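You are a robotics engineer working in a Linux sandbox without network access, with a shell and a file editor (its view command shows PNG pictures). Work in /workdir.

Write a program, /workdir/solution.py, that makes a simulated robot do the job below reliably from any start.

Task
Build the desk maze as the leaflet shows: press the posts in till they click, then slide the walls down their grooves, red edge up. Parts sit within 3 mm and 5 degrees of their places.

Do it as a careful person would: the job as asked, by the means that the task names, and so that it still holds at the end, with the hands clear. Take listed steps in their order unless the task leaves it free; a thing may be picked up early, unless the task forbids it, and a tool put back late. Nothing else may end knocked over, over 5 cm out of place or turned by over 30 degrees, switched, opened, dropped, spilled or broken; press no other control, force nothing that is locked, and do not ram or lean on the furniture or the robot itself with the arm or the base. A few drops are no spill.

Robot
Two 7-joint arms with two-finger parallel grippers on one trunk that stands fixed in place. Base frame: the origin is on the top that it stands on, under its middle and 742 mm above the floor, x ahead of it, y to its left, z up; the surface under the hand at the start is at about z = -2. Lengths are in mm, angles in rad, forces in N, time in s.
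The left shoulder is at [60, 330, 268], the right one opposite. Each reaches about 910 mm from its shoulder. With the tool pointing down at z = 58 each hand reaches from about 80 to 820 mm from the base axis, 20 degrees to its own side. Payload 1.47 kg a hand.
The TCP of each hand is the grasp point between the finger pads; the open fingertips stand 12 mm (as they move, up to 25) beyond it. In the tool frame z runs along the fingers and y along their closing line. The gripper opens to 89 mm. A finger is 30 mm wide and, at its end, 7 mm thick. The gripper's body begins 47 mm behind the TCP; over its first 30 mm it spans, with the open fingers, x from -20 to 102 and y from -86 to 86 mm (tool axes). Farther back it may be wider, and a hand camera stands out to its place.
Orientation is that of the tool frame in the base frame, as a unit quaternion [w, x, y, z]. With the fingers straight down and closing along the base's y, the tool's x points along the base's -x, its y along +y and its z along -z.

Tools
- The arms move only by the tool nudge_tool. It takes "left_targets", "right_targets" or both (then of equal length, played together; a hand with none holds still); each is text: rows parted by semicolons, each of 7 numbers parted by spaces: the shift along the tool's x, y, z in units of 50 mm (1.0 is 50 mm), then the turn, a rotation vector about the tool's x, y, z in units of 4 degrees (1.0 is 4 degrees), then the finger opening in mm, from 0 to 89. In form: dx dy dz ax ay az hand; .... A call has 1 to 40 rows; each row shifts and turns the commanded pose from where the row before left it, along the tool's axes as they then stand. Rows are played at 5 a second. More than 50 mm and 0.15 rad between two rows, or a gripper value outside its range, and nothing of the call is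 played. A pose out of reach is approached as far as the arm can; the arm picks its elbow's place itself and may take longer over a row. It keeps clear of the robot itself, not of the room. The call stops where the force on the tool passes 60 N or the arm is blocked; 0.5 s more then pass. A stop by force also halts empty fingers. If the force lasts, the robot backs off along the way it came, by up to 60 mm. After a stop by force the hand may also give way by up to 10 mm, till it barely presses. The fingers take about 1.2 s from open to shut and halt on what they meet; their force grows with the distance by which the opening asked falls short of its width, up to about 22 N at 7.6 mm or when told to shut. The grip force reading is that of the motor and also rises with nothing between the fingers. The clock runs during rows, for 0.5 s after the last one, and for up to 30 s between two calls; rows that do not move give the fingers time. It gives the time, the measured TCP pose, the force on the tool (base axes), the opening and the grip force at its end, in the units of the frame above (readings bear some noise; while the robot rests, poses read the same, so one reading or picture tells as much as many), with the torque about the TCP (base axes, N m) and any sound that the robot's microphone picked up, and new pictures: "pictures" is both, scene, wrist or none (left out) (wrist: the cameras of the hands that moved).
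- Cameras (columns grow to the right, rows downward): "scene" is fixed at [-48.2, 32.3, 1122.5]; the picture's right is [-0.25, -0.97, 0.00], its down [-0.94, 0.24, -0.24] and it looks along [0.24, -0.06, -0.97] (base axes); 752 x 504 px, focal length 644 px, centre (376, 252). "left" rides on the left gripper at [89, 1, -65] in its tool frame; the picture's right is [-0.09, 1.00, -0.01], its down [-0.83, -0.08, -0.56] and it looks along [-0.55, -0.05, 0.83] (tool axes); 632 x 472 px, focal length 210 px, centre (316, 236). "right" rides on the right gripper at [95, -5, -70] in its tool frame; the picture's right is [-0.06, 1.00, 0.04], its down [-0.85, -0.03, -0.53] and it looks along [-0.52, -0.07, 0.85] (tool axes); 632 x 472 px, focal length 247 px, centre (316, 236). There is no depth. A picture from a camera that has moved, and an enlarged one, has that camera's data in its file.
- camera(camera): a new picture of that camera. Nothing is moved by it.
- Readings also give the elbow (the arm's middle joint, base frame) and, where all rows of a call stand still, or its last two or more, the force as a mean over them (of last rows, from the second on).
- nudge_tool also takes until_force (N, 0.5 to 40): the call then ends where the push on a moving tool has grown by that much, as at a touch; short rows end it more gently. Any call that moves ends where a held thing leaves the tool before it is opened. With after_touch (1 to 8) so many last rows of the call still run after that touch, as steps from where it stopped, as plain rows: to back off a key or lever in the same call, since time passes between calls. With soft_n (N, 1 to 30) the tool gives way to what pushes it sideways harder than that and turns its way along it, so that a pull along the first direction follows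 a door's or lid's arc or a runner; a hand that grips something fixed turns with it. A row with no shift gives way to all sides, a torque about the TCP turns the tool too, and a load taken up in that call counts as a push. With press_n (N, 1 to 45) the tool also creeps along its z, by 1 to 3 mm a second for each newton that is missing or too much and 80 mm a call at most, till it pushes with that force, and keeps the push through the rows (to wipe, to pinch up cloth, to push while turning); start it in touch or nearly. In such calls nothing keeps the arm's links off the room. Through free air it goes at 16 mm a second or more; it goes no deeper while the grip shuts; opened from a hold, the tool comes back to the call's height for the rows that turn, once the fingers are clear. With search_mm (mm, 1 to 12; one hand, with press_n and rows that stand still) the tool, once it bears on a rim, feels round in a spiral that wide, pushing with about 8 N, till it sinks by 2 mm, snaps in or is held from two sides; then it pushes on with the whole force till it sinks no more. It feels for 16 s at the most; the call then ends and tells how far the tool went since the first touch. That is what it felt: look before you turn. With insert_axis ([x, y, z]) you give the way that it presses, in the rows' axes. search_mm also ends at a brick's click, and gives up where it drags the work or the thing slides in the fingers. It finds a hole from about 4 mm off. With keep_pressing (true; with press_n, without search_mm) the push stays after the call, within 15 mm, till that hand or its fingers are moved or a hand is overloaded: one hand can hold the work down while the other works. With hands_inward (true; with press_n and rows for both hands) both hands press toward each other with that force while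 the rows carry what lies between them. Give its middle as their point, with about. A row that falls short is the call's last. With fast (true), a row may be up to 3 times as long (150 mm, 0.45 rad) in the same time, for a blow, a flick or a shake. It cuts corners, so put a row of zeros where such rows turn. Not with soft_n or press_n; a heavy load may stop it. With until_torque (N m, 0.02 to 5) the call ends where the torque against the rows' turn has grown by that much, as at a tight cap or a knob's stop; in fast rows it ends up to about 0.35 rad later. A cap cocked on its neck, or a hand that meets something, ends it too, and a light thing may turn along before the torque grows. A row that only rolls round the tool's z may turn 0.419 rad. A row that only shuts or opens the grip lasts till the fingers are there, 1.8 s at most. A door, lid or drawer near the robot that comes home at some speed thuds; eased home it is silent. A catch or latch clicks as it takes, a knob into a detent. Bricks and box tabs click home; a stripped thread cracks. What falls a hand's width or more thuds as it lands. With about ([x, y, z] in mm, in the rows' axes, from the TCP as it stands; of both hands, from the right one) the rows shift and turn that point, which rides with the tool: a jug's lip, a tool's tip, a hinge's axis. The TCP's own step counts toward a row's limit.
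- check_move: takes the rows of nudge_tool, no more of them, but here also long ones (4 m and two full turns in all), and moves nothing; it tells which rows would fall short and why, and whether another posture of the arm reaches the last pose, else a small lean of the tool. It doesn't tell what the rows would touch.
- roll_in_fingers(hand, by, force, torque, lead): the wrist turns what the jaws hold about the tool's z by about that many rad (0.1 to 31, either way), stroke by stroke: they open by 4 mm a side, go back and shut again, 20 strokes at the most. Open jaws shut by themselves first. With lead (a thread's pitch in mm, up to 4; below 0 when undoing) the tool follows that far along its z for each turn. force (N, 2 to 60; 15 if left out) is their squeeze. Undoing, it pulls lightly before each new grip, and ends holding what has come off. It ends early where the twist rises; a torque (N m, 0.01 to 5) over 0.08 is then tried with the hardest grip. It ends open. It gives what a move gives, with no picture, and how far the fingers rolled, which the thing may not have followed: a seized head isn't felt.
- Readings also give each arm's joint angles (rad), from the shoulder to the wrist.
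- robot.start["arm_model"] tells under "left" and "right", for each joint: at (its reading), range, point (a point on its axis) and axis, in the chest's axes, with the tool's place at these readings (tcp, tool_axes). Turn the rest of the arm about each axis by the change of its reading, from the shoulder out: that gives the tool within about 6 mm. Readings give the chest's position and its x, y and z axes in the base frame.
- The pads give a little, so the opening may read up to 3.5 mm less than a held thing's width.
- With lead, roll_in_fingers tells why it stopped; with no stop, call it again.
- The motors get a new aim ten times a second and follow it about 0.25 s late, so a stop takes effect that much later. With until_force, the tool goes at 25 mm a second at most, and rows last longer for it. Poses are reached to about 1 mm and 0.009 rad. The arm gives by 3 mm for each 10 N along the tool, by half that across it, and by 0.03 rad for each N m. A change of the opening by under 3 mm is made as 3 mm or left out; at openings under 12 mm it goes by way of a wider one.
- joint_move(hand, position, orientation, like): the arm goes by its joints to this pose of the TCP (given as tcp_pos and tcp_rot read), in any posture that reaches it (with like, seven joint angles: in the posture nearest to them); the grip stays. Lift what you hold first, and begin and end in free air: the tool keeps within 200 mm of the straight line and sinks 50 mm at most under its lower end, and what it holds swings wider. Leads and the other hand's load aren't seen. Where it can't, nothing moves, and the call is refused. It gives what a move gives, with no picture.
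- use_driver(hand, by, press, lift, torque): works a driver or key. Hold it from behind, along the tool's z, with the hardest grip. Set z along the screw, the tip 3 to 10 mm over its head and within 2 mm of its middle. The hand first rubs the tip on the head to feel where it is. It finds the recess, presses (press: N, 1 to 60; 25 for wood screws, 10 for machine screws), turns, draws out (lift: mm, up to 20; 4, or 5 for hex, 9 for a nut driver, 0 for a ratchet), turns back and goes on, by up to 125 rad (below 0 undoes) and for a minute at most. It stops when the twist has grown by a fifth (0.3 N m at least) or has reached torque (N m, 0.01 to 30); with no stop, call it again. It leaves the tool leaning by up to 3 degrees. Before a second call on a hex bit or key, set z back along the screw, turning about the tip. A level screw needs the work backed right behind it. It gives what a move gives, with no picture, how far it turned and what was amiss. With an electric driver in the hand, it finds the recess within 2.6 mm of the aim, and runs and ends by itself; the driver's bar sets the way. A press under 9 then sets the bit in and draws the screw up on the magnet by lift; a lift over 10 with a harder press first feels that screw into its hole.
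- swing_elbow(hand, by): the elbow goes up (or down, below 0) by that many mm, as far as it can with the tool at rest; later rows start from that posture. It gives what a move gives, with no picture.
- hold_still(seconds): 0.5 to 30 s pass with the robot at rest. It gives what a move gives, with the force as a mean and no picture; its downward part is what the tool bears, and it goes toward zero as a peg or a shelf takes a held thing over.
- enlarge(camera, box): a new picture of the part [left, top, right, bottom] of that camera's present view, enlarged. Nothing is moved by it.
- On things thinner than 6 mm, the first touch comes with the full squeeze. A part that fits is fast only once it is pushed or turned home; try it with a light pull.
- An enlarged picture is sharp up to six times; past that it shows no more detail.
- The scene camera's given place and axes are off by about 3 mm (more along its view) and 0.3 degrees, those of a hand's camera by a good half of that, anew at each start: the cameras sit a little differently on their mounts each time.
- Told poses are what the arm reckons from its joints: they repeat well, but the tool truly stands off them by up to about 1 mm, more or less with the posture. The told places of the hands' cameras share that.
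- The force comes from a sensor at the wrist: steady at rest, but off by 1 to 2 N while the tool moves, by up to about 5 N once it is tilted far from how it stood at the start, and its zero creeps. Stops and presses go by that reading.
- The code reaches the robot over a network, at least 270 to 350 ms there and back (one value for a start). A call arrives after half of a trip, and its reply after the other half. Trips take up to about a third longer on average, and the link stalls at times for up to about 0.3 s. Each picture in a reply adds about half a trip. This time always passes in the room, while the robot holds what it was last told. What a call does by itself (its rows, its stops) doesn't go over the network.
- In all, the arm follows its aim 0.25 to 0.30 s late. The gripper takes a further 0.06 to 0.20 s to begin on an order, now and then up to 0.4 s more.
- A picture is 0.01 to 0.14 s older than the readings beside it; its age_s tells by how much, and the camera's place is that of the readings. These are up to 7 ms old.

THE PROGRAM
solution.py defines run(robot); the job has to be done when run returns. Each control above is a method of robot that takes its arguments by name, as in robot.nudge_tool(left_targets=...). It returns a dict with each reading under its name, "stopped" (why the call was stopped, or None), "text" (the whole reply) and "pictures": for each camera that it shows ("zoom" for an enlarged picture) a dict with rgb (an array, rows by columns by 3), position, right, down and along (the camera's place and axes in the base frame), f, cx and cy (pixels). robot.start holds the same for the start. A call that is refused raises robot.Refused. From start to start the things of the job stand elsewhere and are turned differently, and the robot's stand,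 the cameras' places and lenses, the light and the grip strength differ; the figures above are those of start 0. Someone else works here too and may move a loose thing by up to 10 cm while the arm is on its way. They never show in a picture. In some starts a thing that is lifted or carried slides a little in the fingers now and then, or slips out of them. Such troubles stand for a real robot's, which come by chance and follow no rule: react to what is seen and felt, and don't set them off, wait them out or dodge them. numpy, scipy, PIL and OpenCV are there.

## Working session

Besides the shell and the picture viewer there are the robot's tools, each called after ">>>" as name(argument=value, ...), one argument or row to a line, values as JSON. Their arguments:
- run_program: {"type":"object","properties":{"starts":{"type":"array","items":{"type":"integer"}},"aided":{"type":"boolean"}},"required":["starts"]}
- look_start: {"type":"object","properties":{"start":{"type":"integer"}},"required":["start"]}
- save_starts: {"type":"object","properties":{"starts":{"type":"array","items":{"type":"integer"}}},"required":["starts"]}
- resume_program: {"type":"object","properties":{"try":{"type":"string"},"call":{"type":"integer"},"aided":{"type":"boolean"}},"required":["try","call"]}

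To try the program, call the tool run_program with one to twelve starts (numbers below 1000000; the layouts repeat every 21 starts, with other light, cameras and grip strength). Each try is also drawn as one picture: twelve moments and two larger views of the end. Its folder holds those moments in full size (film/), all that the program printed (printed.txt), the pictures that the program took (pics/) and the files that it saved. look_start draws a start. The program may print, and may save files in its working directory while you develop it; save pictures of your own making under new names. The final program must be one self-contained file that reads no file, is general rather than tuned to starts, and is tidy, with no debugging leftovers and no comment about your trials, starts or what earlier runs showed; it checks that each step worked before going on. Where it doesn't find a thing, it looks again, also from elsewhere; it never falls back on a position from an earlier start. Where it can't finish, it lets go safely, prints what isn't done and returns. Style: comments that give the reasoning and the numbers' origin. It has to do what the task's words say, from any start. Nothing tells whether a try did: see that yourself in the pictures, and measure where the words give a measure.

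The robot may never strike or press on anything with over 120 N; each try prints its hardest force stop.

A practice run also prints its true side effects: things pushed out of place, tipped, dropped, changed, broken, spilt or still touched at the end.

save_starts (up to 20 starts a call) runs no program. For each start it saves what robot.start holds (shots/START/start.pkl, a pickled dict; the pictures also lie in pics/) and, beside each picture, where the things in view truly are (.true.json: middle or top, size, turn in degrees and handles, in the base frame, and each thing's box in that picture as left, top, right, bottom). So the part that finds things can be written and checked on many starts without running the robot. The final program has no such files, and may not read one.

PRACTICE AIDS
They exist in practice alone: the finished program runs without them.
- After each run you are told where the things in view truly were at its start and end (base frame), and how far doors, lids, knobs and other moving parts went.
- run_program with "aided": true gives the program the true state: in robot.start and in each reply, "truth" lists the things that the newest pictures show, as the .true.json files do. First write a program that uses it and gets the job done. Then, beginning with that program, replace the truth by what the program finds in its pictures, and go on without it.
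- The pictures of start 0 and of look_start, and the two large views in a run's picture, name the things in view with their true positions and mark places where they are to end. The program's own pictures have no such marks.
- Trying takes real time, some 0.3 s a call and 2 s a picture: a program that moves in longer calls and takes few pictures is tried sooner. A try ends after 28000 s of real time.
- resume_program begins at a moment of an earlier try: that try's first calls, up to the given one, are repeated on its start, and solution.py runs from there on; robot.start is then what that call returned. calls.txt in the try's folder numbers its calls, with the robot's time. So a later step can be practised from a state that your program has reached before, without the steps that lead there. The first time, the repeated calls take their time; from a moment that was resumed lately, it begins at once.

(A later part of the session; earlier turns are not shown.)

```bash
cd /workdir; wc -l src/*.py; cat src/p1*.py src/p2*.py
```

```text
   184 src/p1_base.py
   119 src/p2_view.py
   203 src/p3_board.py
   243 src/p4_parts.py
   243 src/p5_arm.py
   140 src/p6_desk.py
   308 src/p7_plan.py
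   606 src/p8_build.py
  2046 total
"""Build the desk maze: eight posts into their sockets, then the walls into the grooves.

The hand cameras find the board, the leaflet and the loose parts. Posts lie flat, so
one hand picks a post up and the other takes it by its red end and presses it in.
Walls stand red edge up and go straight from the table into their grooves. Every part
is looked at before it is gripped, in the hand, and again where it has been put.

Units are mm, rad, N and s. Poses are 4 x 4 matrices in the base frame.
"""
import collections
import copy
import itertools

import cv2
import numpy as np
from scipy import ndimage
from scipy.optimize import least_squares
from scipy.spatial.transform import Rotation

HANDS = ("left", "right")
SIDE = {"left": 1, "right": -1}
OTHER = {"left": "right", "right": "left"}
UP = np.array([0.0, 0.0, 1.0])
DEG = np.pi / 180

WIDE = 88.0       # the gripper's widest opening
GAP = 6.0         # between an open finger and its part: thrice what sight and arm are off by
HOVER = 140.0     # of the TCP over the table in transit: a held wall clears the maze by 40 mm
STAND_OFF = 45.0  # from which the taking hand closes in at a hand-over

# The kit at scale 1, as measured in enlarged pictures. The real kit is a few percent
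# larger or smaller as a whole; its scale is taken from the pitch of the sockets.
PITCH = 96.0
WIDTH = 12.0        # of posts and of walls
HEIGHT = 36.0       # of walls, and of posts without their peg
PEG = 8.0           # length of the peg
CORE = 6.0          # width of the peg, which is the post's core between its grooves
GROOVE = 4.6
CAP = 0.6           # thickness of the red layer
WALL_BODY = 82.4
WALL_LENGTH = 88.4  # with both tongues
TONGUE = 3.6
BOARD_THICK = 16.0
BOARD_RIM = 19.0    # from the outer sockets to the board's edge
LABEL = 60.0        # side of the START and GOAL squares
LEAFLET_SLOPE = 60 * DEG  # of the leaflet's stand
LEAFLET_HEIGHT = 325.0    # an A3 sheet on its side, and a tenth to spare

# Nodes of the grid are (column, row), seen as on the leaflet: START lies in the cell
# at the front left, GOAL in that at the back right. The corner posts come fitted.
NODES = [(i, j) for j in range(3) for i in range(4)]
CORNERS = [(0, 0), (3, 0), (0, 2), (3, 2)]
SOCKETS = [node for node in NODES if node not in CORNERS]
EDGES = [(a, b) for a, b in itertools.combinations(NODES, 2)
         if abs(a[0] - b[0]) + abs(a[1] - b[1]) == 1]


class Trouble(Exception):
    """A step has not worked; whoever catches this looks afresh and tries again."""


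class Lost(Trouble):
    """The board does not seem to be where it was."""


# --------------------------------------------------------------------------- geometry

def unit(v):
    return v / np.maximum(np.linalg.norm(v, axis=-1, keepdims=True), 1e-12)


def rotation(vector):
    return cv2.Rodrigues(np.asarray(vector, float))[0]


def rotation_vector(matrix):
    return Rotation.from_matrix(matrix[:3, :3]).as_rotvec()


def pose(position=(0, 0, 0), axes=np.eye(3)):
    result = np.eye(4)
    result[:3, :3], result[:3, 3] = axes, position
    return result


def shift(x=0.0, y=0.0, z=0.0):
    return pose((x, y, z))


def turn(x=0.0, y=0.0, z=0.0):
    return pose(axes=rotation((x, y, z)))


def inverse(frame):
    return pose(-frame[:3, 3] @ frame[:3, :3], frame[:3, :3].T)


def apply(frame, points):
    return np.asarray(points, float) @ frame[:3, :3].T + frame[:3, 3]


def swung(frame, pivot, spin):
    """A pose turned about a point by a rotation vector."""
    return shift(*pivot) @ turn(*spin) @ inverse(shift(*pivot)) @ frame


def bearing(vector):
    return np.arctan2(vector[1], vector[0])


def wrap(angle, period=2 * np.pi):
    return (angle + period / 2) % period - period / 2


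def apart(a, b):
    """Level distance between the origins of two poses."""
    return np.linalg.norm(a[:2, 3] - b[:2, 3])


def downward(position, heading, lean=0.0):
    """Tool pose with the fingers down and the camera behind them, facing `heading`.

    A positive lean swings the fingertips toward the camera's side.
    """
    return shift(*position) @ turn(z=heading) @ turn(y=np.pi + lean)


def box(x, y, z):
    """A box as [low corner, high corner]; a number is a centred size, a pair a range."""
    return np.array([(-v / 2, v / 2) if np.isscalar(v) else sorted(v) for v in (x, y, z)], float).T


def corners(bounds):
    return np.array(list(itertools.product(*bounds.T)))


def grown(solid, margin):
    return solid[0], solid[1] + [[-margin], [margin]]


def rod(start, end, radius):
    """A round bar as solids, (pose, box): four slabs that make an octagon."""
    length = np.linalg.norm(np.subtract(end, start))
    along = np.subtract(end, start) / length
    across = unit(np.cross(along, np.eye(3)[np.abs(along).argmin()]))
    frame = pose(start, np.column_stack([across, np.cross(along, across), along]))
    return [(frame @ turn(z=k * np.pi / 4), box(2 * radius, 0.8 * radius, (0, length))) for k in range(4)]


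def clearance(these, those):
    """The least gap between two lists of solids by separating axes; negative if they overlap."""
    def unpack(solids):
        frames, bounds = (np.array(column) for column in zip(*solids))
        axes = frames[:, :3, :3].transpose(0, 2, 1)
        middles = frames[:, :3, 3] + np.einsum("nk,nkd->nd", bounds.mean(1), axes)
        return middles, axes, axes * (bounds[:, 1] - bounds[:, 0])[..., None] / 2

    (middle_a, axes_a, half_a), (middle_b, axes_b, half_b) = unpack(these), unpack(those)
    between = middle_a[:, None] - middle_b
    rough = (np.abs(between) - np.abs(half_a).sum(1)[:, None] - np.abs(half_b).sum(1)).max(2)
    a, b = np.nonzero(rough <= max(rough.min(), 30))  # gaps over 30 mm need not be exact
    crossed = np.cross(axes_a[a][:, :, None], axes_b[b][:, None]).reshape(-1, 9, 3)
    axes = np.concatenate([axes_a[a], axes_b[b], unit(crossed + 1e-6)], 1)
    spans = np.abs(axes @ np.concatenate([half_a[a], half_b[b]], 1).transpose(0, 2, 1)).sum(2)
    return min((np.abs(np.einsum("nkd,nd->nk", axes, between[a, b])) - spans).max(1).min(), 30)


def crossed(starts, end, boxes):
    """Which of the lines from these starts to one end pass through any of the boxes."""
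    boxes, starts = np.asarray(boxes), starts[:, None]
    way = end - starts + 1e-9
    a, b = (boxes[:, 0] + 0.03 - starts) / way, (boxes[:, 1] - 0.03 - starts) / way
    enter, leave = np.minimum(a, b).max(2), np.maximum(a, b).min(2)
    return ((enter < leave) & (leave > 0) & (enter < 1)).any(1)


def fingertip(opening):
    """How far the fingertips stand beyond the TCP.

    The fingers ride on 55 mm links: 12 mm when wide open, 25 mm when nearly shut.
    """
    return np.sqrt(55.0 ** 2 - (opening / 2 - 9) ** 2) - 29.9


# --------------------------------------------------------------------------- pictures

class View:
    """A picture with its camera. `offset` and `mount` mend the camera's told pose."""

    def __init__(self, picture, offset=np.eye(4), mount=np.eye(4)):
        axes = np.column_stack([picture[k] for k in ("right", "down", "along")])
        self.told = pose(picture["position"], Rotation.from_matrix(axes).as_matrix())
        self.frame = offset @ self.told @ mount
        self.rgb = np.asarray(picture["rgb"], np.float32)
        self.f = picture["f"]
        self.centre = np.array([picture["cx"], picture["cy"]]) - 0.5  # as array indices
        self.hand = None
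        self.screens = []  # (pose, box) of the fingers, which hide what is behind them

    @property
    def eye(self):
        return self.frame[:3, 3]

    def project(self, points):
        local = apply(inverse(self.frame), points)
        return self.centre + self.f * local[..., :2] / np.maximum(local[..., 2:], 1.0)

    def rays(self, pixels):
        return (np.asarray(pixels, float) - self.centre) / self.f @ self.frame[:3, :2].T + self.frame[:3, 2]

    def on_level(self, pixels, z):
        """Where the rays through these pixels meet the level plane at height z."""
        rays = self.rays(pixels)
        return self.eye + rays * (z - self.eye[2]) / np.minimum(rays[..., 2:], -1e-3)

    def pixels_per_mm(self, point):
        return self.f / max(apply(inverse(self.frame), point)[2], 1.0)

    def shows(self, points, solids=(), border=3):
        """Which points are in the picture, with no finger and none of the solids before them."""
        points = np.atleast_2d(points)
        pixels = self.project(points)
        size = np.array(self.rgb.shape[1::-1])
        shown = ((pixels >= border) & (pixels < size - 1 - border)).all(1)
        for frame, bounds in (*self.screens, *solids):
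            shown &= ~crossed(apply(inverse(frame), points), apply(inverse(frame), self.eye), [bounds])
        return shown

    def covered(self, solids):
        """The pixels in which these solids lie."""
        mask = np.zeros(self.rgb.shape[:2], np.uint8)
        for frame, bounds in solids:
            tips = apply(frame, corners(bounds))
            depths = apply(inverse(self.frame), tips)[:, 2] - 20  # what is nearer than 20 mm is cut off
            ahead = [a + (b - a) * p / (p - min(q, 0))
                     for (a, p), (b, q) in itertools.product(zip(tips, depths), repeat=2) if p > 0]
            if ahead:
                cv2.fillConvexPoly(mask, cv2.convexHull(self.project(ahead).round().astype(np.int32)), 1)
        return mask

    def flattened(self, plane, half, step):
        """The picture as it lies on the x-y plane of a pose, `half` to either side.

        Columns run along x and rows along y, `step` mm apart. Also returns the
        function that takes (column, row) back to the base frame.
        """
        count = np.round(np.broadcast_to(half, 2) / step).astype(int)
        corner = plane @ shift(*(-count * step))
        local = (inverse(self.frame) @ corner)[:3]
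        lens = np.array([[self.f, 0, self.centre[0]], [0, self.f, self.centre[1]], [0, 0, 1]])
        warp = lens @ (local[:, [0, 1, 3]] * [step, step, 1])
        columns, rows = (2 * count + 1).tolist()
        image = cv2.warpPerspective(self.rgb, warp, (columns, rows), borderMode=cv2.BORDER_REPLICATE,
                                    flags=cv2.INTER_LINEAR | cv2.WARP_INVERSE_MAP)
        return image, lambda cell: apply(corner, [cell[0] * step, cell[1] * step, 0])


# Colours are judged by ratios, which shade and exposure leave alone. The 12 grey levels
# added below the line keep the grain of dark places from counting as colour.

def redness(rgb):
    """About 0.7 for the kit's red; orange is marked down by its excess of green over blue."""
    r, g, b = np.moveaxis(rgb, -1, 0)
    return (r - g - np.maximum(g - b, 0)) / (r + 12)


def yellowness(rgb):
    r, g, b = np.moveaxis(rgb, -1, 0)
    return (np.minimum(r, g) - b) / (np.maximum(r, g) + 12)


def greenness(rgb):
    r, g, b = np.moveaxis(rgb, -1, 0)
    return (g - (r + b) / 2) / (g + 12)


def patches(view, mask, z):
    """The mask's blobs as rectangles on the level z: (pose, length, width, fill, pixels)."""
    count, labels, stats, _ = cv2.connectedComponentsWithStats(mask.astype(np.uint8))
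    for k in range(1, count):
        left, top, width, height, area = stats[k]
        if area < 20:
            continue
        blob = (labels[top:top + height, left:left + width] == k).astype(np.uint8)
        outline = cv2.findContours(blob, cv2.RETR_EXTERNAL, cv2.CHAIN_APPROX_NONE)[0][0]
        points = view.on_level(outline[:, 0] + [left, top], z)[:, :2].astype(np.float32)
        (x, y), (a, b), angle = cv2.minAreaRect(points)
        fill = cv2.contourArea(points) / max(a * b, 1e-6)
        if a < b:
            a, b, angle = b, a, angle + 90
        grain = 0.7 / view.pixels_per_mm([x, y, z])  # the outline runs through pixel centres
        colours = view.rgb[top:top + height, left:left + width][blob > 0]
        yield shift(x, y, z) @ turn(z=angle * DEG), a + grain, b + grain, fill, colours


def peak(score):
    """(column, row) of the highest score, refined by parabolas, and that score."""
    row, column = np.add(np.unravel_index(score[1:-1, 1:-1].argmax(), np.subtract(score.shape, 2)), 1)
    lines = score[row, column - 1:column + 2], score[row - 1:row + 2, column]
    finer = [np.clip((a - c) / min(2 * (a - 2 * b + c), -1e-9), -1, 1) for a, b, c in lines]
    return np.array([column, row]) + finer, score[row, column]
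```

```bash
cd /workdir; cat src/p3*.py
```

```text
# -------------------------------------------------------------------------- the board

class Board:
    """The socket grid: its origin is the middle of the top face, x runs along the rows."""

    def __init__(self, x, y, z, yaw, scale):
        self.numbers = np.array([x, y, z, yaw, scale])
        self.frame = shift(x, y, z) @ turn(z=yaw)
        self.z, self.yaw, self.scale = z, yaw, scale
        self.table = z - BOARD_THICK * scale

    def at(self, node, height=0.0):
        """Pose of a node, or of a place between nodes, `height` (at scale 1) over the board."""
        local = np.array([(node[0] - 1.5) * PITCH, (node[1] - 1) * PITCH, height])
        return self.frame @ shift(*(local * self.scale))


def find_board(view, z, least=0.8, most=1.2):
    """A first estimate, at a scale in this range, from the START and GOAL squares."""
    smooth = cv2.GaussianBlur(view.rgb, (0, 0), 0.8)

    def squares(colour):
        return [(frame, (a + b) / 2) for level in (0.15, 0.25, 0.35)
                for frame, a, b, fill, _ in patches(view, colour(smooth) > level, z)
                if least * LABEL < b <= a < most * LABEL and a < 1.2 * b and fill > 0.8]

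    best, limit = None, 0.25
    for (start, a), (goal, b) in itertools.product(squares(greenness), squares(yellowness)):
        way = (goal - start)[:3, 3]  # two cells along and one back
        scale = np.linalg.norm(way) / (PITCH * np.sqrt(5))
        if not least < scale < most:
            continue
        yaw = bearing(way) - np.arctan(0.5)
        misfit = sum(abs(wrap(bearing(f[:, 0]) - yaw, np.pi / 2)) + abs(side / scale / LABEL - 1)
                     for f, side in ((start, a), (goal, b)))
        if misfit < limit:
            best, limit = Board(*((start + goal)[:3, 3] / 2), yaw, scale), misfit
    return best


def find_mark(view, board, node, filled, reach=7.0):
    """Centre of a socket's white rim or, if filled, of its post's red top; None if unseen."""
    plane = board.at(node, HEIGHT - CAP / 2 if filled else 0.0)
    step = 0.2 * board.scale
    size = 32 if filled else 45  # in steps; a post's pattern ends short of the walls beside it
    image, to_base = view.flattened(plane, size * step + reach, step)
    x, y = np.abs(np.mgrid[-size:size + 1, -size:size + 1]) * 0.2
    outer, inner = np.maximum(x, y), np.minimum(x, y)
    if filled:  # the core and the four ribs make five red squares
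        pattern = (outer <= CORE / 2) | ((inner >= CORE / 2) & (outer <= WIDTH / 2))
        image = np.clip(redness(image), 0.15, 0.6)
    else:
        pattern = (outer <= WIDTH / 2) - 1.6 * (outer <= CORE / 2 + 0.3)  # the hole is darker still than the board
        image = np.log(image.mean(2) + 8)
    blur = max(0.7 / view.pixels_per_mm(plane[:3, 3]) / step, 1.0)
    pattern = cv2.GaussianBlur(pattern.astype(np.float32), (0, 0), blur)
    if not filled:  # less what varies slowly, such as the hand's shadow
        image, pattern = (layer - cv2.GaussianBlur(layer, (0, 0), 12) for layer in (image, pattern))
    cell, score = peak(cv2.matchTemplate(image, pattern, cv2.TM_CCOEFF_NORMED))
    place = to_base(cell + size)
    whole = view.shows(place + corners(box(WIDTH + 3, WIDTH + 3, 0)) @ plane[:3, :3].T).all()
    return place if score > 0.72 and whole else None


def calibrate(views, board, touched):
    """Fit the board, the cameras' mounting errors and the arms' offsets to the sockets.

    Each hand's views face opposite ways, so a level error of its camera's mount shows
    as a disagreement between them; the arm's travel between them gives the scale, and
    `touched`, the board's height as felt by each hand, the camera's height. What the
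    two arms still disagree by is split between them. Returns the board and, for each
    hand, (offset, mount).
    """
    z = np.mean(list(touched.values()))
    sights = []
    for view in views:
        guess = find_board(view, z) or board
        places = [(node, find_mark(view, guess, node, False)) for node in SOCKETS]
        seen = [(view, node, view.project(place)) for node, place in places if place is not None]
        if len(seen) < 4:
            raise Trouble("too few sockets are to be seen")
        sights += seen

    def corrections(x):
        middle = shift(x[0], x[1], z)
        return {hand: (middle @ shift(*(SIDE[hand] * x[16:18]), z - touched[hand])
                       @ turn(z=SIDE[hand] * x[18]) @ inverse(middle),
                       pose(x[k:k + 3], rotation(x[k + 3:k + 6])))
                for hand, k in zip(HANDS, (4, 10))}

    # The mounts are told to about 2 mm and 0.2 degrees, the arms to 1 mm; a sighting is good to 0.1 mm.
    spread = np.r_[np.tile(np.repeat([2.0, 0.2 * DEG], 3), 2), 1.0, 1.0, 0.2 * DEG]

    def misfit(x):
        grid, mend = Board(x[0], x[1], z, x[2], x[3]), corrections(x)
        for view in views:
            view.frame = mend[view.hand][0] @ view.told @ mend[view.hand][1]
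        errors = [(view.on_level(pixel, z) - grid.at(node)[:3, 3])[:2] for view, node, pixel in sights]
        return np.r_[np.ravel(errors) / 0.1, x[4:] / spread]

    first = np.r_[board.numbers[[0, 1, 3, 4]], np.zeros(len(spread))]
    x = least_squares(misfit, first, loss="soft_l1", f_scale=2.0, x_scale="jac").x
    if np.median(np.abs(misfit(x))) > 4:
        raise Trouble("the views of the board disagree")
    return Board(x[0], x[1], z, x[2], x[3]), corrections(x)


# ------------------------------------------------------------ the mat and the leaflet

class Mat:
    """A map of where the table's mat has been seen bare. All else may be in the way."""

    STEP, HALF = 2.0, np.array([800.0, 500.0])

    def __init__(self, board):
        self.plane = board.frame @ shift(z=board.table - board.z)
        self.seen = np.zeros((2 * self.HALF[::-1] / self.STEP + 1).astype(int), bool)
        self.tints = {}

    def tinted(self, view):
        """Which pixels of a view have the mat's colour."""
        logs = np.log(cv2.GaussianBlur(view.rgb, (0, 0), 1.0) + 6)
        tint = logs[..., [0, 2]] - logs[..., [1]]
        if view.hand not in self.tints:  # each camera has its own cast; most of what surrounds the board is mat
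            ring = apply(self.plane, [(x, y, 0) for x in range(-450, 451, 15) for y in range(-180, 150, 15)
                                      if abs(x) > 2.2 * PITCH])
            columns, rows = view.project(ring[view.shows(ring)]).astype(int).T
            self.tints[view.hand] = np.median(tint[rows, columns], 0)
        alike = np.linalg.norm(tint - self.tints[view.hand], axis=2) < 0.09  # grey is 0.2 or more away
        return alike & (logs[..., 1] > np.log(35))  # black has no tint to speak of

    def add(self, view):
        mask = copy.copy(view)
        mask.rgb = np.pad(self.tinted(view)[1:-1, 1:-1], 1).astype(np.float32)
        self.seen |= ndimage.binary_opening(mask.flattened(self.plane, self.HALF, self.STEP)[0] > 0.5)

    def bare(self, points):
        """Which of these points stand over bare mat."""
        cells = np.round((apply(inverse(self.plane), points)[..., :2] + self.HALF) / self.STEP).astype(int)
        cells = np.clip(cells, 0, np.subtract(self.seen.shape[::-1], 1))
        return self.seen[cells[..., 1], cells[..., 0]]

    def border(self, frame, across, start):
        """How sharply, and at which y of the frame, bare mat gives way to something that spans these x."""
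        ys = np.arange(start, start + 320, 2.0)
        bare = self.bare(apply(frame, np.stack(np.meshgrid(across, ys, 0.0), -1)))[..., 0].mean(1)
        return max((2 * bare[k - 5:k].mean() - bare[k:k + 5].mean() - bare[k:k + 40].mean(), ys[k])
                   for k in range(5, len(ys) - 40))

    def front(self, across):
        """The sharpest such border behind the board, however turned: its sharpness, and a pose with x along it."""
        (sharpness, distance), yaw = max((self.border(self.plane @ turn(z=yaw), across, PITCH), yaw)
                                         for yaw in np.arange(-20, 20.1, 0.5) * DEG)
        return sharpness, self.plane @ turn(z=yaw) @ shift(y=distance)


def find_leaflet(mat, views):
    """The sheet behind the board as (pose, box), from the mat that it covers.

    The origin is on the sheet's foot line; y runs up the sheet and z out of its face.
    """
    sharpness, line = mat.front(np.arange(-170, 171, 4))
    if sharpness < 0.9:
        raise Trouble("the leaflet is not to be seen")
    sheet, ends = line @ turn(x=LEAFLET_SLOPE), []
    for side in (-1, 1):
        end = -side * (30 + mat.border(line @ turn(z=side * np.pi / 2), -side * np.arange(-70, -4, 2), -330)[1])
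        # What stands close beside the sheet hides mat too. Its true side is a step in colour all the way up.
        strip, steps = sheet @ shift(end, 110), np.zeros(113)
        for view in views:
            if view.shows(apply(strip, corners(box(80, 120, 0)))).all() and apply(inverse(strip), view.eye)[2] > 100:
                logs = cv2.blur(np.log(view.flattened(strip, (60, 100), 1.0)[0] + 8), (7, 1))
                steps += np.median(np.abs(logs[:, 8:] - logs[:, :-8]).sum(2), 0)
        ends.append(end + (steps.argmax() - 56 if steps.any() else 30 * side))
    return sheet, box(ends, (0, LEAFLET_HEIGHT), (-60, 0))


def find_back(mat):
    """Solids for the row of small boxes at the back of the table, and for the room's wall behind it."""
    line = mat.front(np.r_[-540:-270:4, 270:540:4])[1]
    return [(line, box(3000, (0, 100), (0, 60))), (line, box(3000, (90, 500), (0, 1500)))]


def read_plan(view, sheet):
    """The edges of the grid that carry a wall in the leaflet's view "from above"."""
    page = copy.copy(view)
    page.frame = inverse(sheet) @ view.frame
    plan = find_board(page, 0.0, 0.15, 0.5)
    if plan is None or not view.shows([(sheet @ plan.at(node))[:3, 3] for node in NODES], border=12).all():
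        raise Trouble("the leaflet's plan is not to be seen")
    drawn = []
    for a, b in EDGES:
        middle = plan.at(np.add(a, b) / 2) @ turn(z=bearing(np.subtract(b, a)))
        strip, _ = page.flattened(middle, np.array([PITCH / 4, WIDTH]) * plan.scale, plan.scale)
        if redness(strip).mean(1).max() > 0.35:
            drawn.append((a, b))
    return drawn


def leaflet_step(edge):
    """The leaflet's step for a wall: inner walls, then the back, the sides and the front."""
    column, row = np.add(*edge) / 2
    return 4 if row == 2 else 6 if row == 0 else 5 if column in (0, 3) else 3
```

```bash
cd /workdir; cat src/p5*.py src/p6*.py
```

```text
# --------------------------------------------------------------------------- the arms

def finger_solids(tool, opening):
    """The fingers: 7 mm thick over their last 12 mm and 13 mm behind that."""
    tip, half = fingertip(opening), opening / 2
    return [(tool, box(30, (side * half, side * (half + thick)), (tip - back, tip - front)))
            for side in (-1, 1) for thick, front, back in ((7, 0, 12), (13, 12, 50))]


def hand_solids(tool, opening):
    """The whole hand, as outlined in pictures that the other hand took of it."""
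    return finger_solids(tool, opening) + [(tool, bounds) for bounds in (
        box(26, opening + 72, (-32, fingertip(opening) - 38)),  # finger links
        box(20, 116 + 0.68 * opening, (-75, -32)),              # knuckles
        box(52, 100, (-90, -45)),                               # body
        box(76, 104, (-215, -90)),                              # motor and flange
        box((-58, 0), 34, (-120, -78)),                         # plug
        box((0, 114), 48, (-105, -52)))]                        # camera


class Chain:
    """The joints of an arm, as told by robot.start."""

    def __init__(self, start, hand):
        model = start["arm_model"][hand]
        chest = pose(start["chest position"], np.transpose(start["chest axes"]))
        self.rest = np.array(model["at"])
        self.low, self.high = np.transpose(model["range"]) + [[0.08], [-0.08]]  # nearer, the elbow swings out
        self.low[1:3], self.high[2] = (-1.5, -1.2), 1.2  # beyond these the arm folds onto its own column
        self.points = apply(chest, model["point"])
        self.axes = unit(np.array(model["axis"]) @ chest[:3, :3].T)
        self.tool = chest @ pose(model["tcp"], Rotation.from_matrix(np.transpose(model["tool_axes"])).as_matrix())
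        self.shoulder = self.points[0]

    def forward(self, joints):
        """The tool's pose, and a point and a direction for each joint's axis."""
        frame, points, axes = np.eye(4), [], []
        for point, axis, angle in zip(self.points, self.axes, joints - self.rest):
            points.append(apply(frame, point))
            axes.append(frame[:3, :3] @ axis)
            spin = rotation(angle * axis)
            frame = frame @ pose(point - spin @ point, spin)
        return frame @ self.tool, np.array(points), np.array(axes)

    def solve(self, target, joints):
        """Joint angles near these for a tool pose, or None. The third joint is spared: the elbow stays up."""
        ease = np.array([1, 1, 0.25, 1, 1, 1, 1])
        low, high = np.minimum(self.low, joints), np.maximum(self.high, joints)  # the robot may have gone farther
        for _ in range(30):
            tool, points, axes = self.forward(joints)
            error = np.r_[(target - tool)[:3, 3] / 300, rotation_vector(target @ inverse(tool))]
            if np.abs(error).max() < 5e-4:
                return joints
            slopes = np.vstack([np.cross(axes, tool[:3, 3] - points).T / 300, axes.T]) * ease
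            step = ease * (slopes.T @ np.linalg.solve(slopes @ slopes.T + 1e-4 * np.eye(6), error))
            free = joints + step * min(1, 0.5 / max(np.abs(step).max(), 1e-9))
            joints = np.clip(free, low, high)
            ease = np.where(joints == free, ease, 0.02)
        return None

    def posture(self, target):
        """An elbow-up posture for a tool pose, or None."""
        outward = bearing(target[:3, 3] - 250 * target[:3, 2] - self.shoulder)  # of the wrist
        seed = np.array([self.axes[0, 2] * outward, 0, 0, 2.4, 0, 0.7, 0])
        tool, _, axes = self.forward(seed)
        spin = Rotation.from_matrix((target @ inverse(tool))[:3, :3]).as_quat()
        roll = wrap(2 * np.arctan2(spin[:3] @ axes[6], spin[3]))
        # Near the ends of its range, the last joint may do better from the other end.
        rolls = (np.clip(roll, -2.8, 2.8), -np.sign(roll) * 2.8)[:1 + (abs(roll) > 2)]
        postures = [self.solve(target, np.r_[seed[:6], roll]) for roll in rolls]
        return min((joints for joints in postures if joints is not None), key=lambda j: abs(j[2]), default=None)

    def links(self, joints):
        """Solids of the shoulder with the upper arm, and of the forearm with the wrist."""
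        _, points, axes = self.forward(joints)
        upper = rod(points[1] + 55 * axes[1], points[1] - 135 * axes[1], 50) + rod(points[1], points[3], 48)
        lower = rod(points[3], points[5], 45) + rod(points[5] - 65 * axes[5], points[5] + 65 * axes[5], 40)
        return upper, lower + rod(points[6] - 60 * axes[6], points[6] + 60 * axes[6], 40)


class Arm:
    """One arm with its gripper and camera. Poses are mended by `offset` on the way in and out."""

    def __init__(self, robot, hand):
        self.robot, self.hand = robot, hand
        self.chain = Chain(robot.start, hand)
        self.offset = self.mount = np.eye(4)
        self.clicked = False
        self.read(robot.start)
        self.aim = self.told  # rows add to the commanded pose, which no reply tells
        self.opening = min(self.width, WIDE)
        self.lens = View(robot.camera(camera=hand)["pictures"][hand])
        self.bracket = inverse(self.told) @ self.lens.told
        self.part = self.held = None  # what it holds, and that part's pose in the tool frame

    @property
    def tool(self):
        return self.offset @ self.told

    def read(self, reply):
        w, x, y, z = reply[self.hand + "_tcp_rot"]
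        self.told = pose(reply[self.hand + "_tcp_pos"], Rotation.from_quat([x, y, z, w]).as_matrix())
        self.joints = np.array(reply[self.hand + "_joint angles"])
        self.width = reply[self.hand + "_grip_width"]
        self.force = np.array(reply[self.hand + "_ft_force"])
        self.clicked |= any(sound in str(reply.get("heard")) for sound in ("snap", "click"))

    def solids(self, tool, opening=None):
        load = [(tool @ self.held, self.part.shape.bounds)] if self.part else []
        return hand_solids(tool, self.width if opening is None else opening) + load

    def stands_like(self, joints, within=0.6):
        return np.abs(joints - self.joints).max() < within

    def over(self, seat):
        """How high the held part is over the pose that it is to have."""
        return (self.tool @ self.held - seat)[2, 3]

    def move(self, control, **arguments):
        try:
            reply = control(**arguments)
        except self.robot.Refused as refusal:
            raise Trouble(f"the {self.hand} arm refused a move: {refusal}") from refusal
        self.read(reply)
        log(None, reply, self.hand)
        return reply

    def swing(self, target, joints):
        """Go by the joints, to this posture.

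        With a load the robot refuses wide swings; those are made in short legs along the same way.
        """
        def leg(goal, posture):
            try:
                reply = self.robot.joint_move(
                    hand=self.hand, position=goal[:3, 3].tolist(), like=posture.tolist(),
                    orientation=np.roll(Rotation.from_matrix(goal[:3, :3]).as_quat(), 1).tolist())
            except self.robot.Refused:
                return False
            self.read(reply)
            log(None, reply, self.hand)
            self.aim = self.told if reply["stopped"] else goal
            if reply["stopped"]:
                raise Trouble(reply["stopped"])
            return True

        stages = list(np.linspace(self.joints, joints, 8)[1:-1]) if self.part else []
        while not leg(inverse(self.offset) @ target, joints):
            if not stages:
                raise Trouble(f"the {self.hand} arm finds no way")
            leg(self.chain.forward(stages[0])[0], stages.pop(0))

    def rows(self, goal, step, rest=0):
        """The straight way to a told pose in rows of at most `step` mm, then `rest` still rows."""
        way, spin = (goal - self.aim)[:3, 3], rotation_vector(inverse(self.aim) @ goal)
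        count = min(int(np.ceil(max(np.linalg.norm(way) / step, np.linalg.norm(spin) / 0.12) - 1e-6)), 40 - rest)
        rows = [np.r_[way @ self.aim[:3, :3] @ rotation(spin * k / count) / 50, spin / (4 * DEG)] / count
                for k in range(count)] + [np.zeros(6)] * max(rest, count == 0)
        text = "; ".join(" ".join(f"{number:.5f}" for number in (*row, self.opening)) for row in rows)
        return {self.hand + "_targets": text}

    def reaches(self, target):
        """Whether the robot itself finds the straight way to this pose open."""
        return "fall short" not in self.robot.check_move(**self.rows(inverse(self.offset) @ target, 20))["text"]

    def glide(self, target, step=40.0, rest=0, **feeling):
        """Go straight. A stop is trouble, except at a touch that the move feels for."""
        goal = inverse(self.offset) @ target
        reply = self.move(self.robot.nudge_tool, **self.rows(goal, step, rest), **feeling)
        stopped = reply["stopped"] or ""
        if "row's line" in stopped:
            line = unit((goal - self.aim)[:3, 3])
            self.aim = shift(*line * (line @ (self.told - goal)[:3, 3])) @ goal
        else:
            self.aim = self.told if stopped else goal
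        if stopped and ("row's line" not in stopped or not feeling):
            raise Trouble(stopped)
        if "out of reach" in reply["text"] and np.linalg.norm((self.told - goal)[:3, 3]) > 3:
            self.aim = self.told
            raise Trouble(f"the {self.hand} hand fell short")

    def rise(self, by, step=40.0, rest=0, **feeling):
        self.glide(shift(z=by) @ self.offset @ self.aim, step, rest, **feeling)

    def touch_down(self, by, force, step=5.0):
        """Sink until the push has grown by `force`; returns how much of the way was left."""
        lowest = self.aim[2, 3] - by
        self.rise(-by, step, until_force=force)
        return self.told[2, 3] - lowest

    def press(self, by, force):
        """From a touch, push straight down with this force on what may give by so much.

        The arm itself gives by 0.3 mm for each newton, and stretches outward by a
        fifth of that, which would drag the board along; the aim makes up for both.
        """
        more = float(np.clip(force - self.force[2], 1, 40))
        inward = unit(np.r_[(self.chain.shoulder - self.told[:3, 3])[:2], 0])
        way = (by + 0.3 * more) * (0.2 * inward - UP)
        self.glide(shift(*way) @ self.offset @ self.aim, step=2.0, until_force=more)

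    def settle(self, target, second_look=None):
        """Come down onto a pose from 18 mm above; halfway, `second_look` may tell a better one.

        By then the joints' friction pulls as it will further down. Most of the error
        that it leaves at a held part's foot is taken out; all of it would overshoot.
        """
        self.glide(shift(z=18) @ target, step=15.0)
        self.glide(shift(z=9) @ target, step=4.0)
        foot = (0, 0, 45)
        better = second_look() if second_look else target
        error = apply(target, foot) - apply(self.tool, foot)
        self.glide(shift(*0.7 * error[:2]) @ better, step=4.0)

    def grip(self, opening):
        if abs(opening - self.opening) > 0.5:
            self.opening = opening
            self.move(self.robot.nudge_tool, **self.rows(self.aim, 1.0, 2))

    def release(self):
        self.part = self.held = None
        self.grip(self.width + 2 * GAP)

    def back_off(self):
        self.glide(self.offset @ self.aim @ shift(z=-STAND_OFF - 15), step=20)

    def look(self, points=None):
        """A new picture, enlarged as far as these points allow."""
        if points is None:
            picture = self.robot.camera(camera=self.hand)["pictures"][self.hand]
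        else:
            self.lens.frame = self.tool @ self.bracket @ self.mount
            size = np.array(self.lens.rgb.shape[1::-1])
            pixels = np.clip(self.lens.project(points), 0, size)
            span = size * np.clip((np.ptp(pixels, axis=0) / size).max() * 1.1, 1 / 6, 0.98)
            corner = np.clip((pixels.min(0) + pixels.max(0) - span) / 2, 0, size - span)
            window = np.round(np.r_[corner, corner + span]).astype(int).tolist()
            picture = self.robot.enlarge(camera=self.hand, box=window)["pictures"]["zoom"]
        view = View(picture, self.offset, self.mount)
        view.hand, view.screens = self.hand, finger_solids(self.tool, self.width + 3)
        return view


# --------------------------------------------------------------------------- the desk

class Part:
    """A loose part."""

    def __init__(self, shape, frame, distance=np.inf):
        self.shape, self.frame = shape, frame
        self.distance = distance  # of the nearest camera that has seen it there
        self.cost = 1.0  # of taking it, when last planned
        self.setbacks = 0  # while in a hand
        self.failures = collections.Counter()  # by the traits of the grasps that failed on it

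    @property
    def solid(self):
        return self.frame, self.shape.bounds


class Desk:
    """What is known of the things on the table."""

    def __init__(self, board, shoulders, views):
        self.board = board
        self.shapes = {"post": post_shape(board.scale), "wall": wall_shape(board.scale)}
        self.built = {"post": list(CORNERS), "wall": []}
        self.loose = []
        self.dismissed = []  # poses of what has turned out not to be a part
        # The robot's fixed parts: the camera mast on its foot and bracket, and the arms' columns.
        self.stand = [*rod((-3, 0, 0), (-3, 0, 65), 52), (np.eye(4), box((-100, 70), 54, (60, 105))),
                      *rod((-15, 0, 100), (-45, 0, 900), 22)]
        for x, y, z in shoulders:
            self.stand += rod((x, y, 0), (x, y, 16), 63) + rod((x, y, 0), (x, y, z + 50), 50)
        self.mat = Mat(board)
        for view in views:
            self.mat.add(view)
        self.leaflet, self.back = find_leaflet(self.mat, views), find_back(self.mat)

    def seat(self, kind, place):
        """The pose of a post at a node, or of a wall on an edge."""
        if kind == "post":
            return self.board.at(place, HEIGHT / 2)
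        return self.board.at(np.add(*place) / 2, HEIGHT / 2) @ turn(z=bearing(np.subtract(*place)))

    def maze(self):
        return [(self.seat(kind, place), self.shapes[kind].bounds)
                for kind, places in self.built.items() for place in places]

    def slab(self):
        return self.board.frame, self.board.scale * box(
            3 * PITCH + 2 * BOARD_RIM, 2 * PITCH + 2 * BOARD_RIM, (-BOARD_THICK, 0))

    def things(self, but=None):
        """All that a hand has to keep off, apart from the robot itself: table, board, then the rest."""
        table = self.mat.plane, box(3000, 3000, (-500, 0))
        return [table, self.slab(), grown(self.leaflet, 6), *self.back, *self.maze(),
                *(part.solid for part in self.loose if part is not but)]

    def level(self, point):
        """The height of what is under a point: the board or the table."""
        frame, bounds = self.slab()
        over = (np.abs(apply(inverse(frame), point)[:2]) < bounds[1, :2]).all()
        return self.board.z if over else self.board.table

    def levels_near(self, frame):
        """The heights on which the ends of a part at this pose may rest."""
        return sorted({self.level(point) for point in frame[:3, 3] + corners(box(60, 60, 0))})

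    def follow(self, off):
        """The board is loose and may creep. A sighting is off by as much, so it counts by half."""
        self.board = Board(*(self.board.numbers + np.r_[off[:2] / 2, 0, 0, 0]))

    def parts(self, kind):
        return [part for part in self.loose if part.shape.kind == kind]

    def notice(self, view, centre, half):
        """Take note of the standing walls and the free-lying posts within `half` of `centre`."""
        self.mat.add(view)
        for frame in spot_walls(view, self.board.table, self.board.scale):
            self.enter(view, "wall", frame)
        for frame, rating in self.bars(view, centre, half) if len(self.built["post"]) < len(NODES) else ():
            if rating > 0.25:
                self.enter(view, "post", frame @ turn(y=np.pi / 2))

    def bars(self, view, centre, half):
        """What may be posts on the table: (pose, rating). Labels, strips and highlights rate under 0.2."""
        scale = self.board.scale
        ring = np.array([(np.cos(a), np.sin(a), 0) for a in np.arange(24) * np.pi / 12]) * 32
        for frame, contrast in spot_bars(view, (*centre[:2], self.board.table + (WIDTH - 4) * scale), half,
                                         (HEIGHT + 2) * scale, WIDTH * scale):
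            yield frame @ shift(z=(4 - WIDTH / 2) * scale), contrast * self.mat.bare(frame[:3, 3] + ring).mean() ** 2

    def enter(self, view, kind, frame):
        """Add a sighting on the table to the list of loose parts, unless something known accounts for it."""
        shape, middle = self.shapes[kind], frame[:3, 3]
        distance = np.linalg.norm(view.eye - middle)
        known = [part for part in self.parts(kind) if clearance([part.solid], [(frame, shape.bounds)]) < -1]
        screens = [self.leaflet, *self.back, *self.stand, *self.maze()]
        if kind == "post":
            screens += [part.solid for part in self.parts("wall")]
        top = apply(frame, 1.1 * corners(shape.bounds))
        top = top[top[:, 2] > middle[2]]
        if (self.level(middle) != self.board.table or distance > 1.7 * (view.eye[2] - middle[2])
                or any(apart(other, frame) < 14 for other in self.dismissed) or not view.shows(top).all()
                or not view.shows(top.mean(0), [grown(solid, 3) for solid in screens]).all()):
            return
        if not known:
            self.loose.append(Part(shape, frame, distance))
        elif distance < known[0].distance:
            known[0].frame, known[0].distance = frame, distance

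    def suspects(self, view, kind, centre):
        """Rough poses of red or white things that nothing known accounts for, the likeliest part first."""
        board, length = self.board, self.shapes[kind].size.max()
        rims = [(board.at(node), box(WIDTH, WIDTH, 0)) for node in SOCKETS]
        accounted = [grown(solid, 2) for solid in self.things()[2:] + rims + self.stand + view.screens]
        smooth, unknown = cv2.GaussianBlur(view.rgb, (0, 0), 0.8), view.covered(accounted) == 0
        broad = np.ones((int(1.7 * HEIGHT * view.pixels_per_mm(centre)) | 1,) * 2)
        light = np.log(smooth[..., ::2].min(2) + 8)
        ground = cv2.erode(np.where(unknown, light, np.median(light)), broad)
        lighter = light - cv2.dilate(ground, broad) > 0.3
        white = lighter & ~self.mat.tinted(view) & (greenness(smooth) < 0.2) & (yellowness(smooth) < 0.4)
        mask = ndimage.binary_closing(white | (redness(smooth) > 0.4), iterations=2) & unknown
        found = []
        for frame, long, wide, _, _ in patches(view, ndimage.binary_opening(mask, np.ones((3, 3))), board.z):
            # A part that has fallen or been moved lies on the board or where the mat was bare.
            line = apply(frame, np.outer(np.linspace(-0.4, 0.4, 9), (long, 0, 0)))
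            new = max(self.mat.bare(line).mean(), self.level(frame[:3, 3]) == board.z)
            on_desk = new or self.mat.bare(apply(frame, corners(box(long + 30, wide + 30, 0)))).mean() > 0.5
            if 0.3 < long / length < 2.5 and on_desk:
                doubt = abs(np.log(long / length)) + max(1 - wide / WIDTH, 0) - new
                # In a long blob, a part may make up either end.
                for end in (-1, 1) if long > 1.4 * length else (0,):
                    found.append((doubt, frame @ shift(end * (long - length) / 2)))
        if kind == "post":  # one that touches something pale merges with it, but it is still a bar
            found += [(0.5 - 7 * rating, frame) for frame, rating in self.bars(view, centre, 250)
                      if view.shows(frame[:3, 3], accounted).all()]
        lying = turn(y=np.pi / 2) if kind == "post" else np.eye(4)
        found.sort(key=lambda suspect: suspect[0] + apart(suspect[1], pose(centre)) / 300)
        return [frame @ lying for _, frame in found if apart(frame, pose(centre)) < 250]
```

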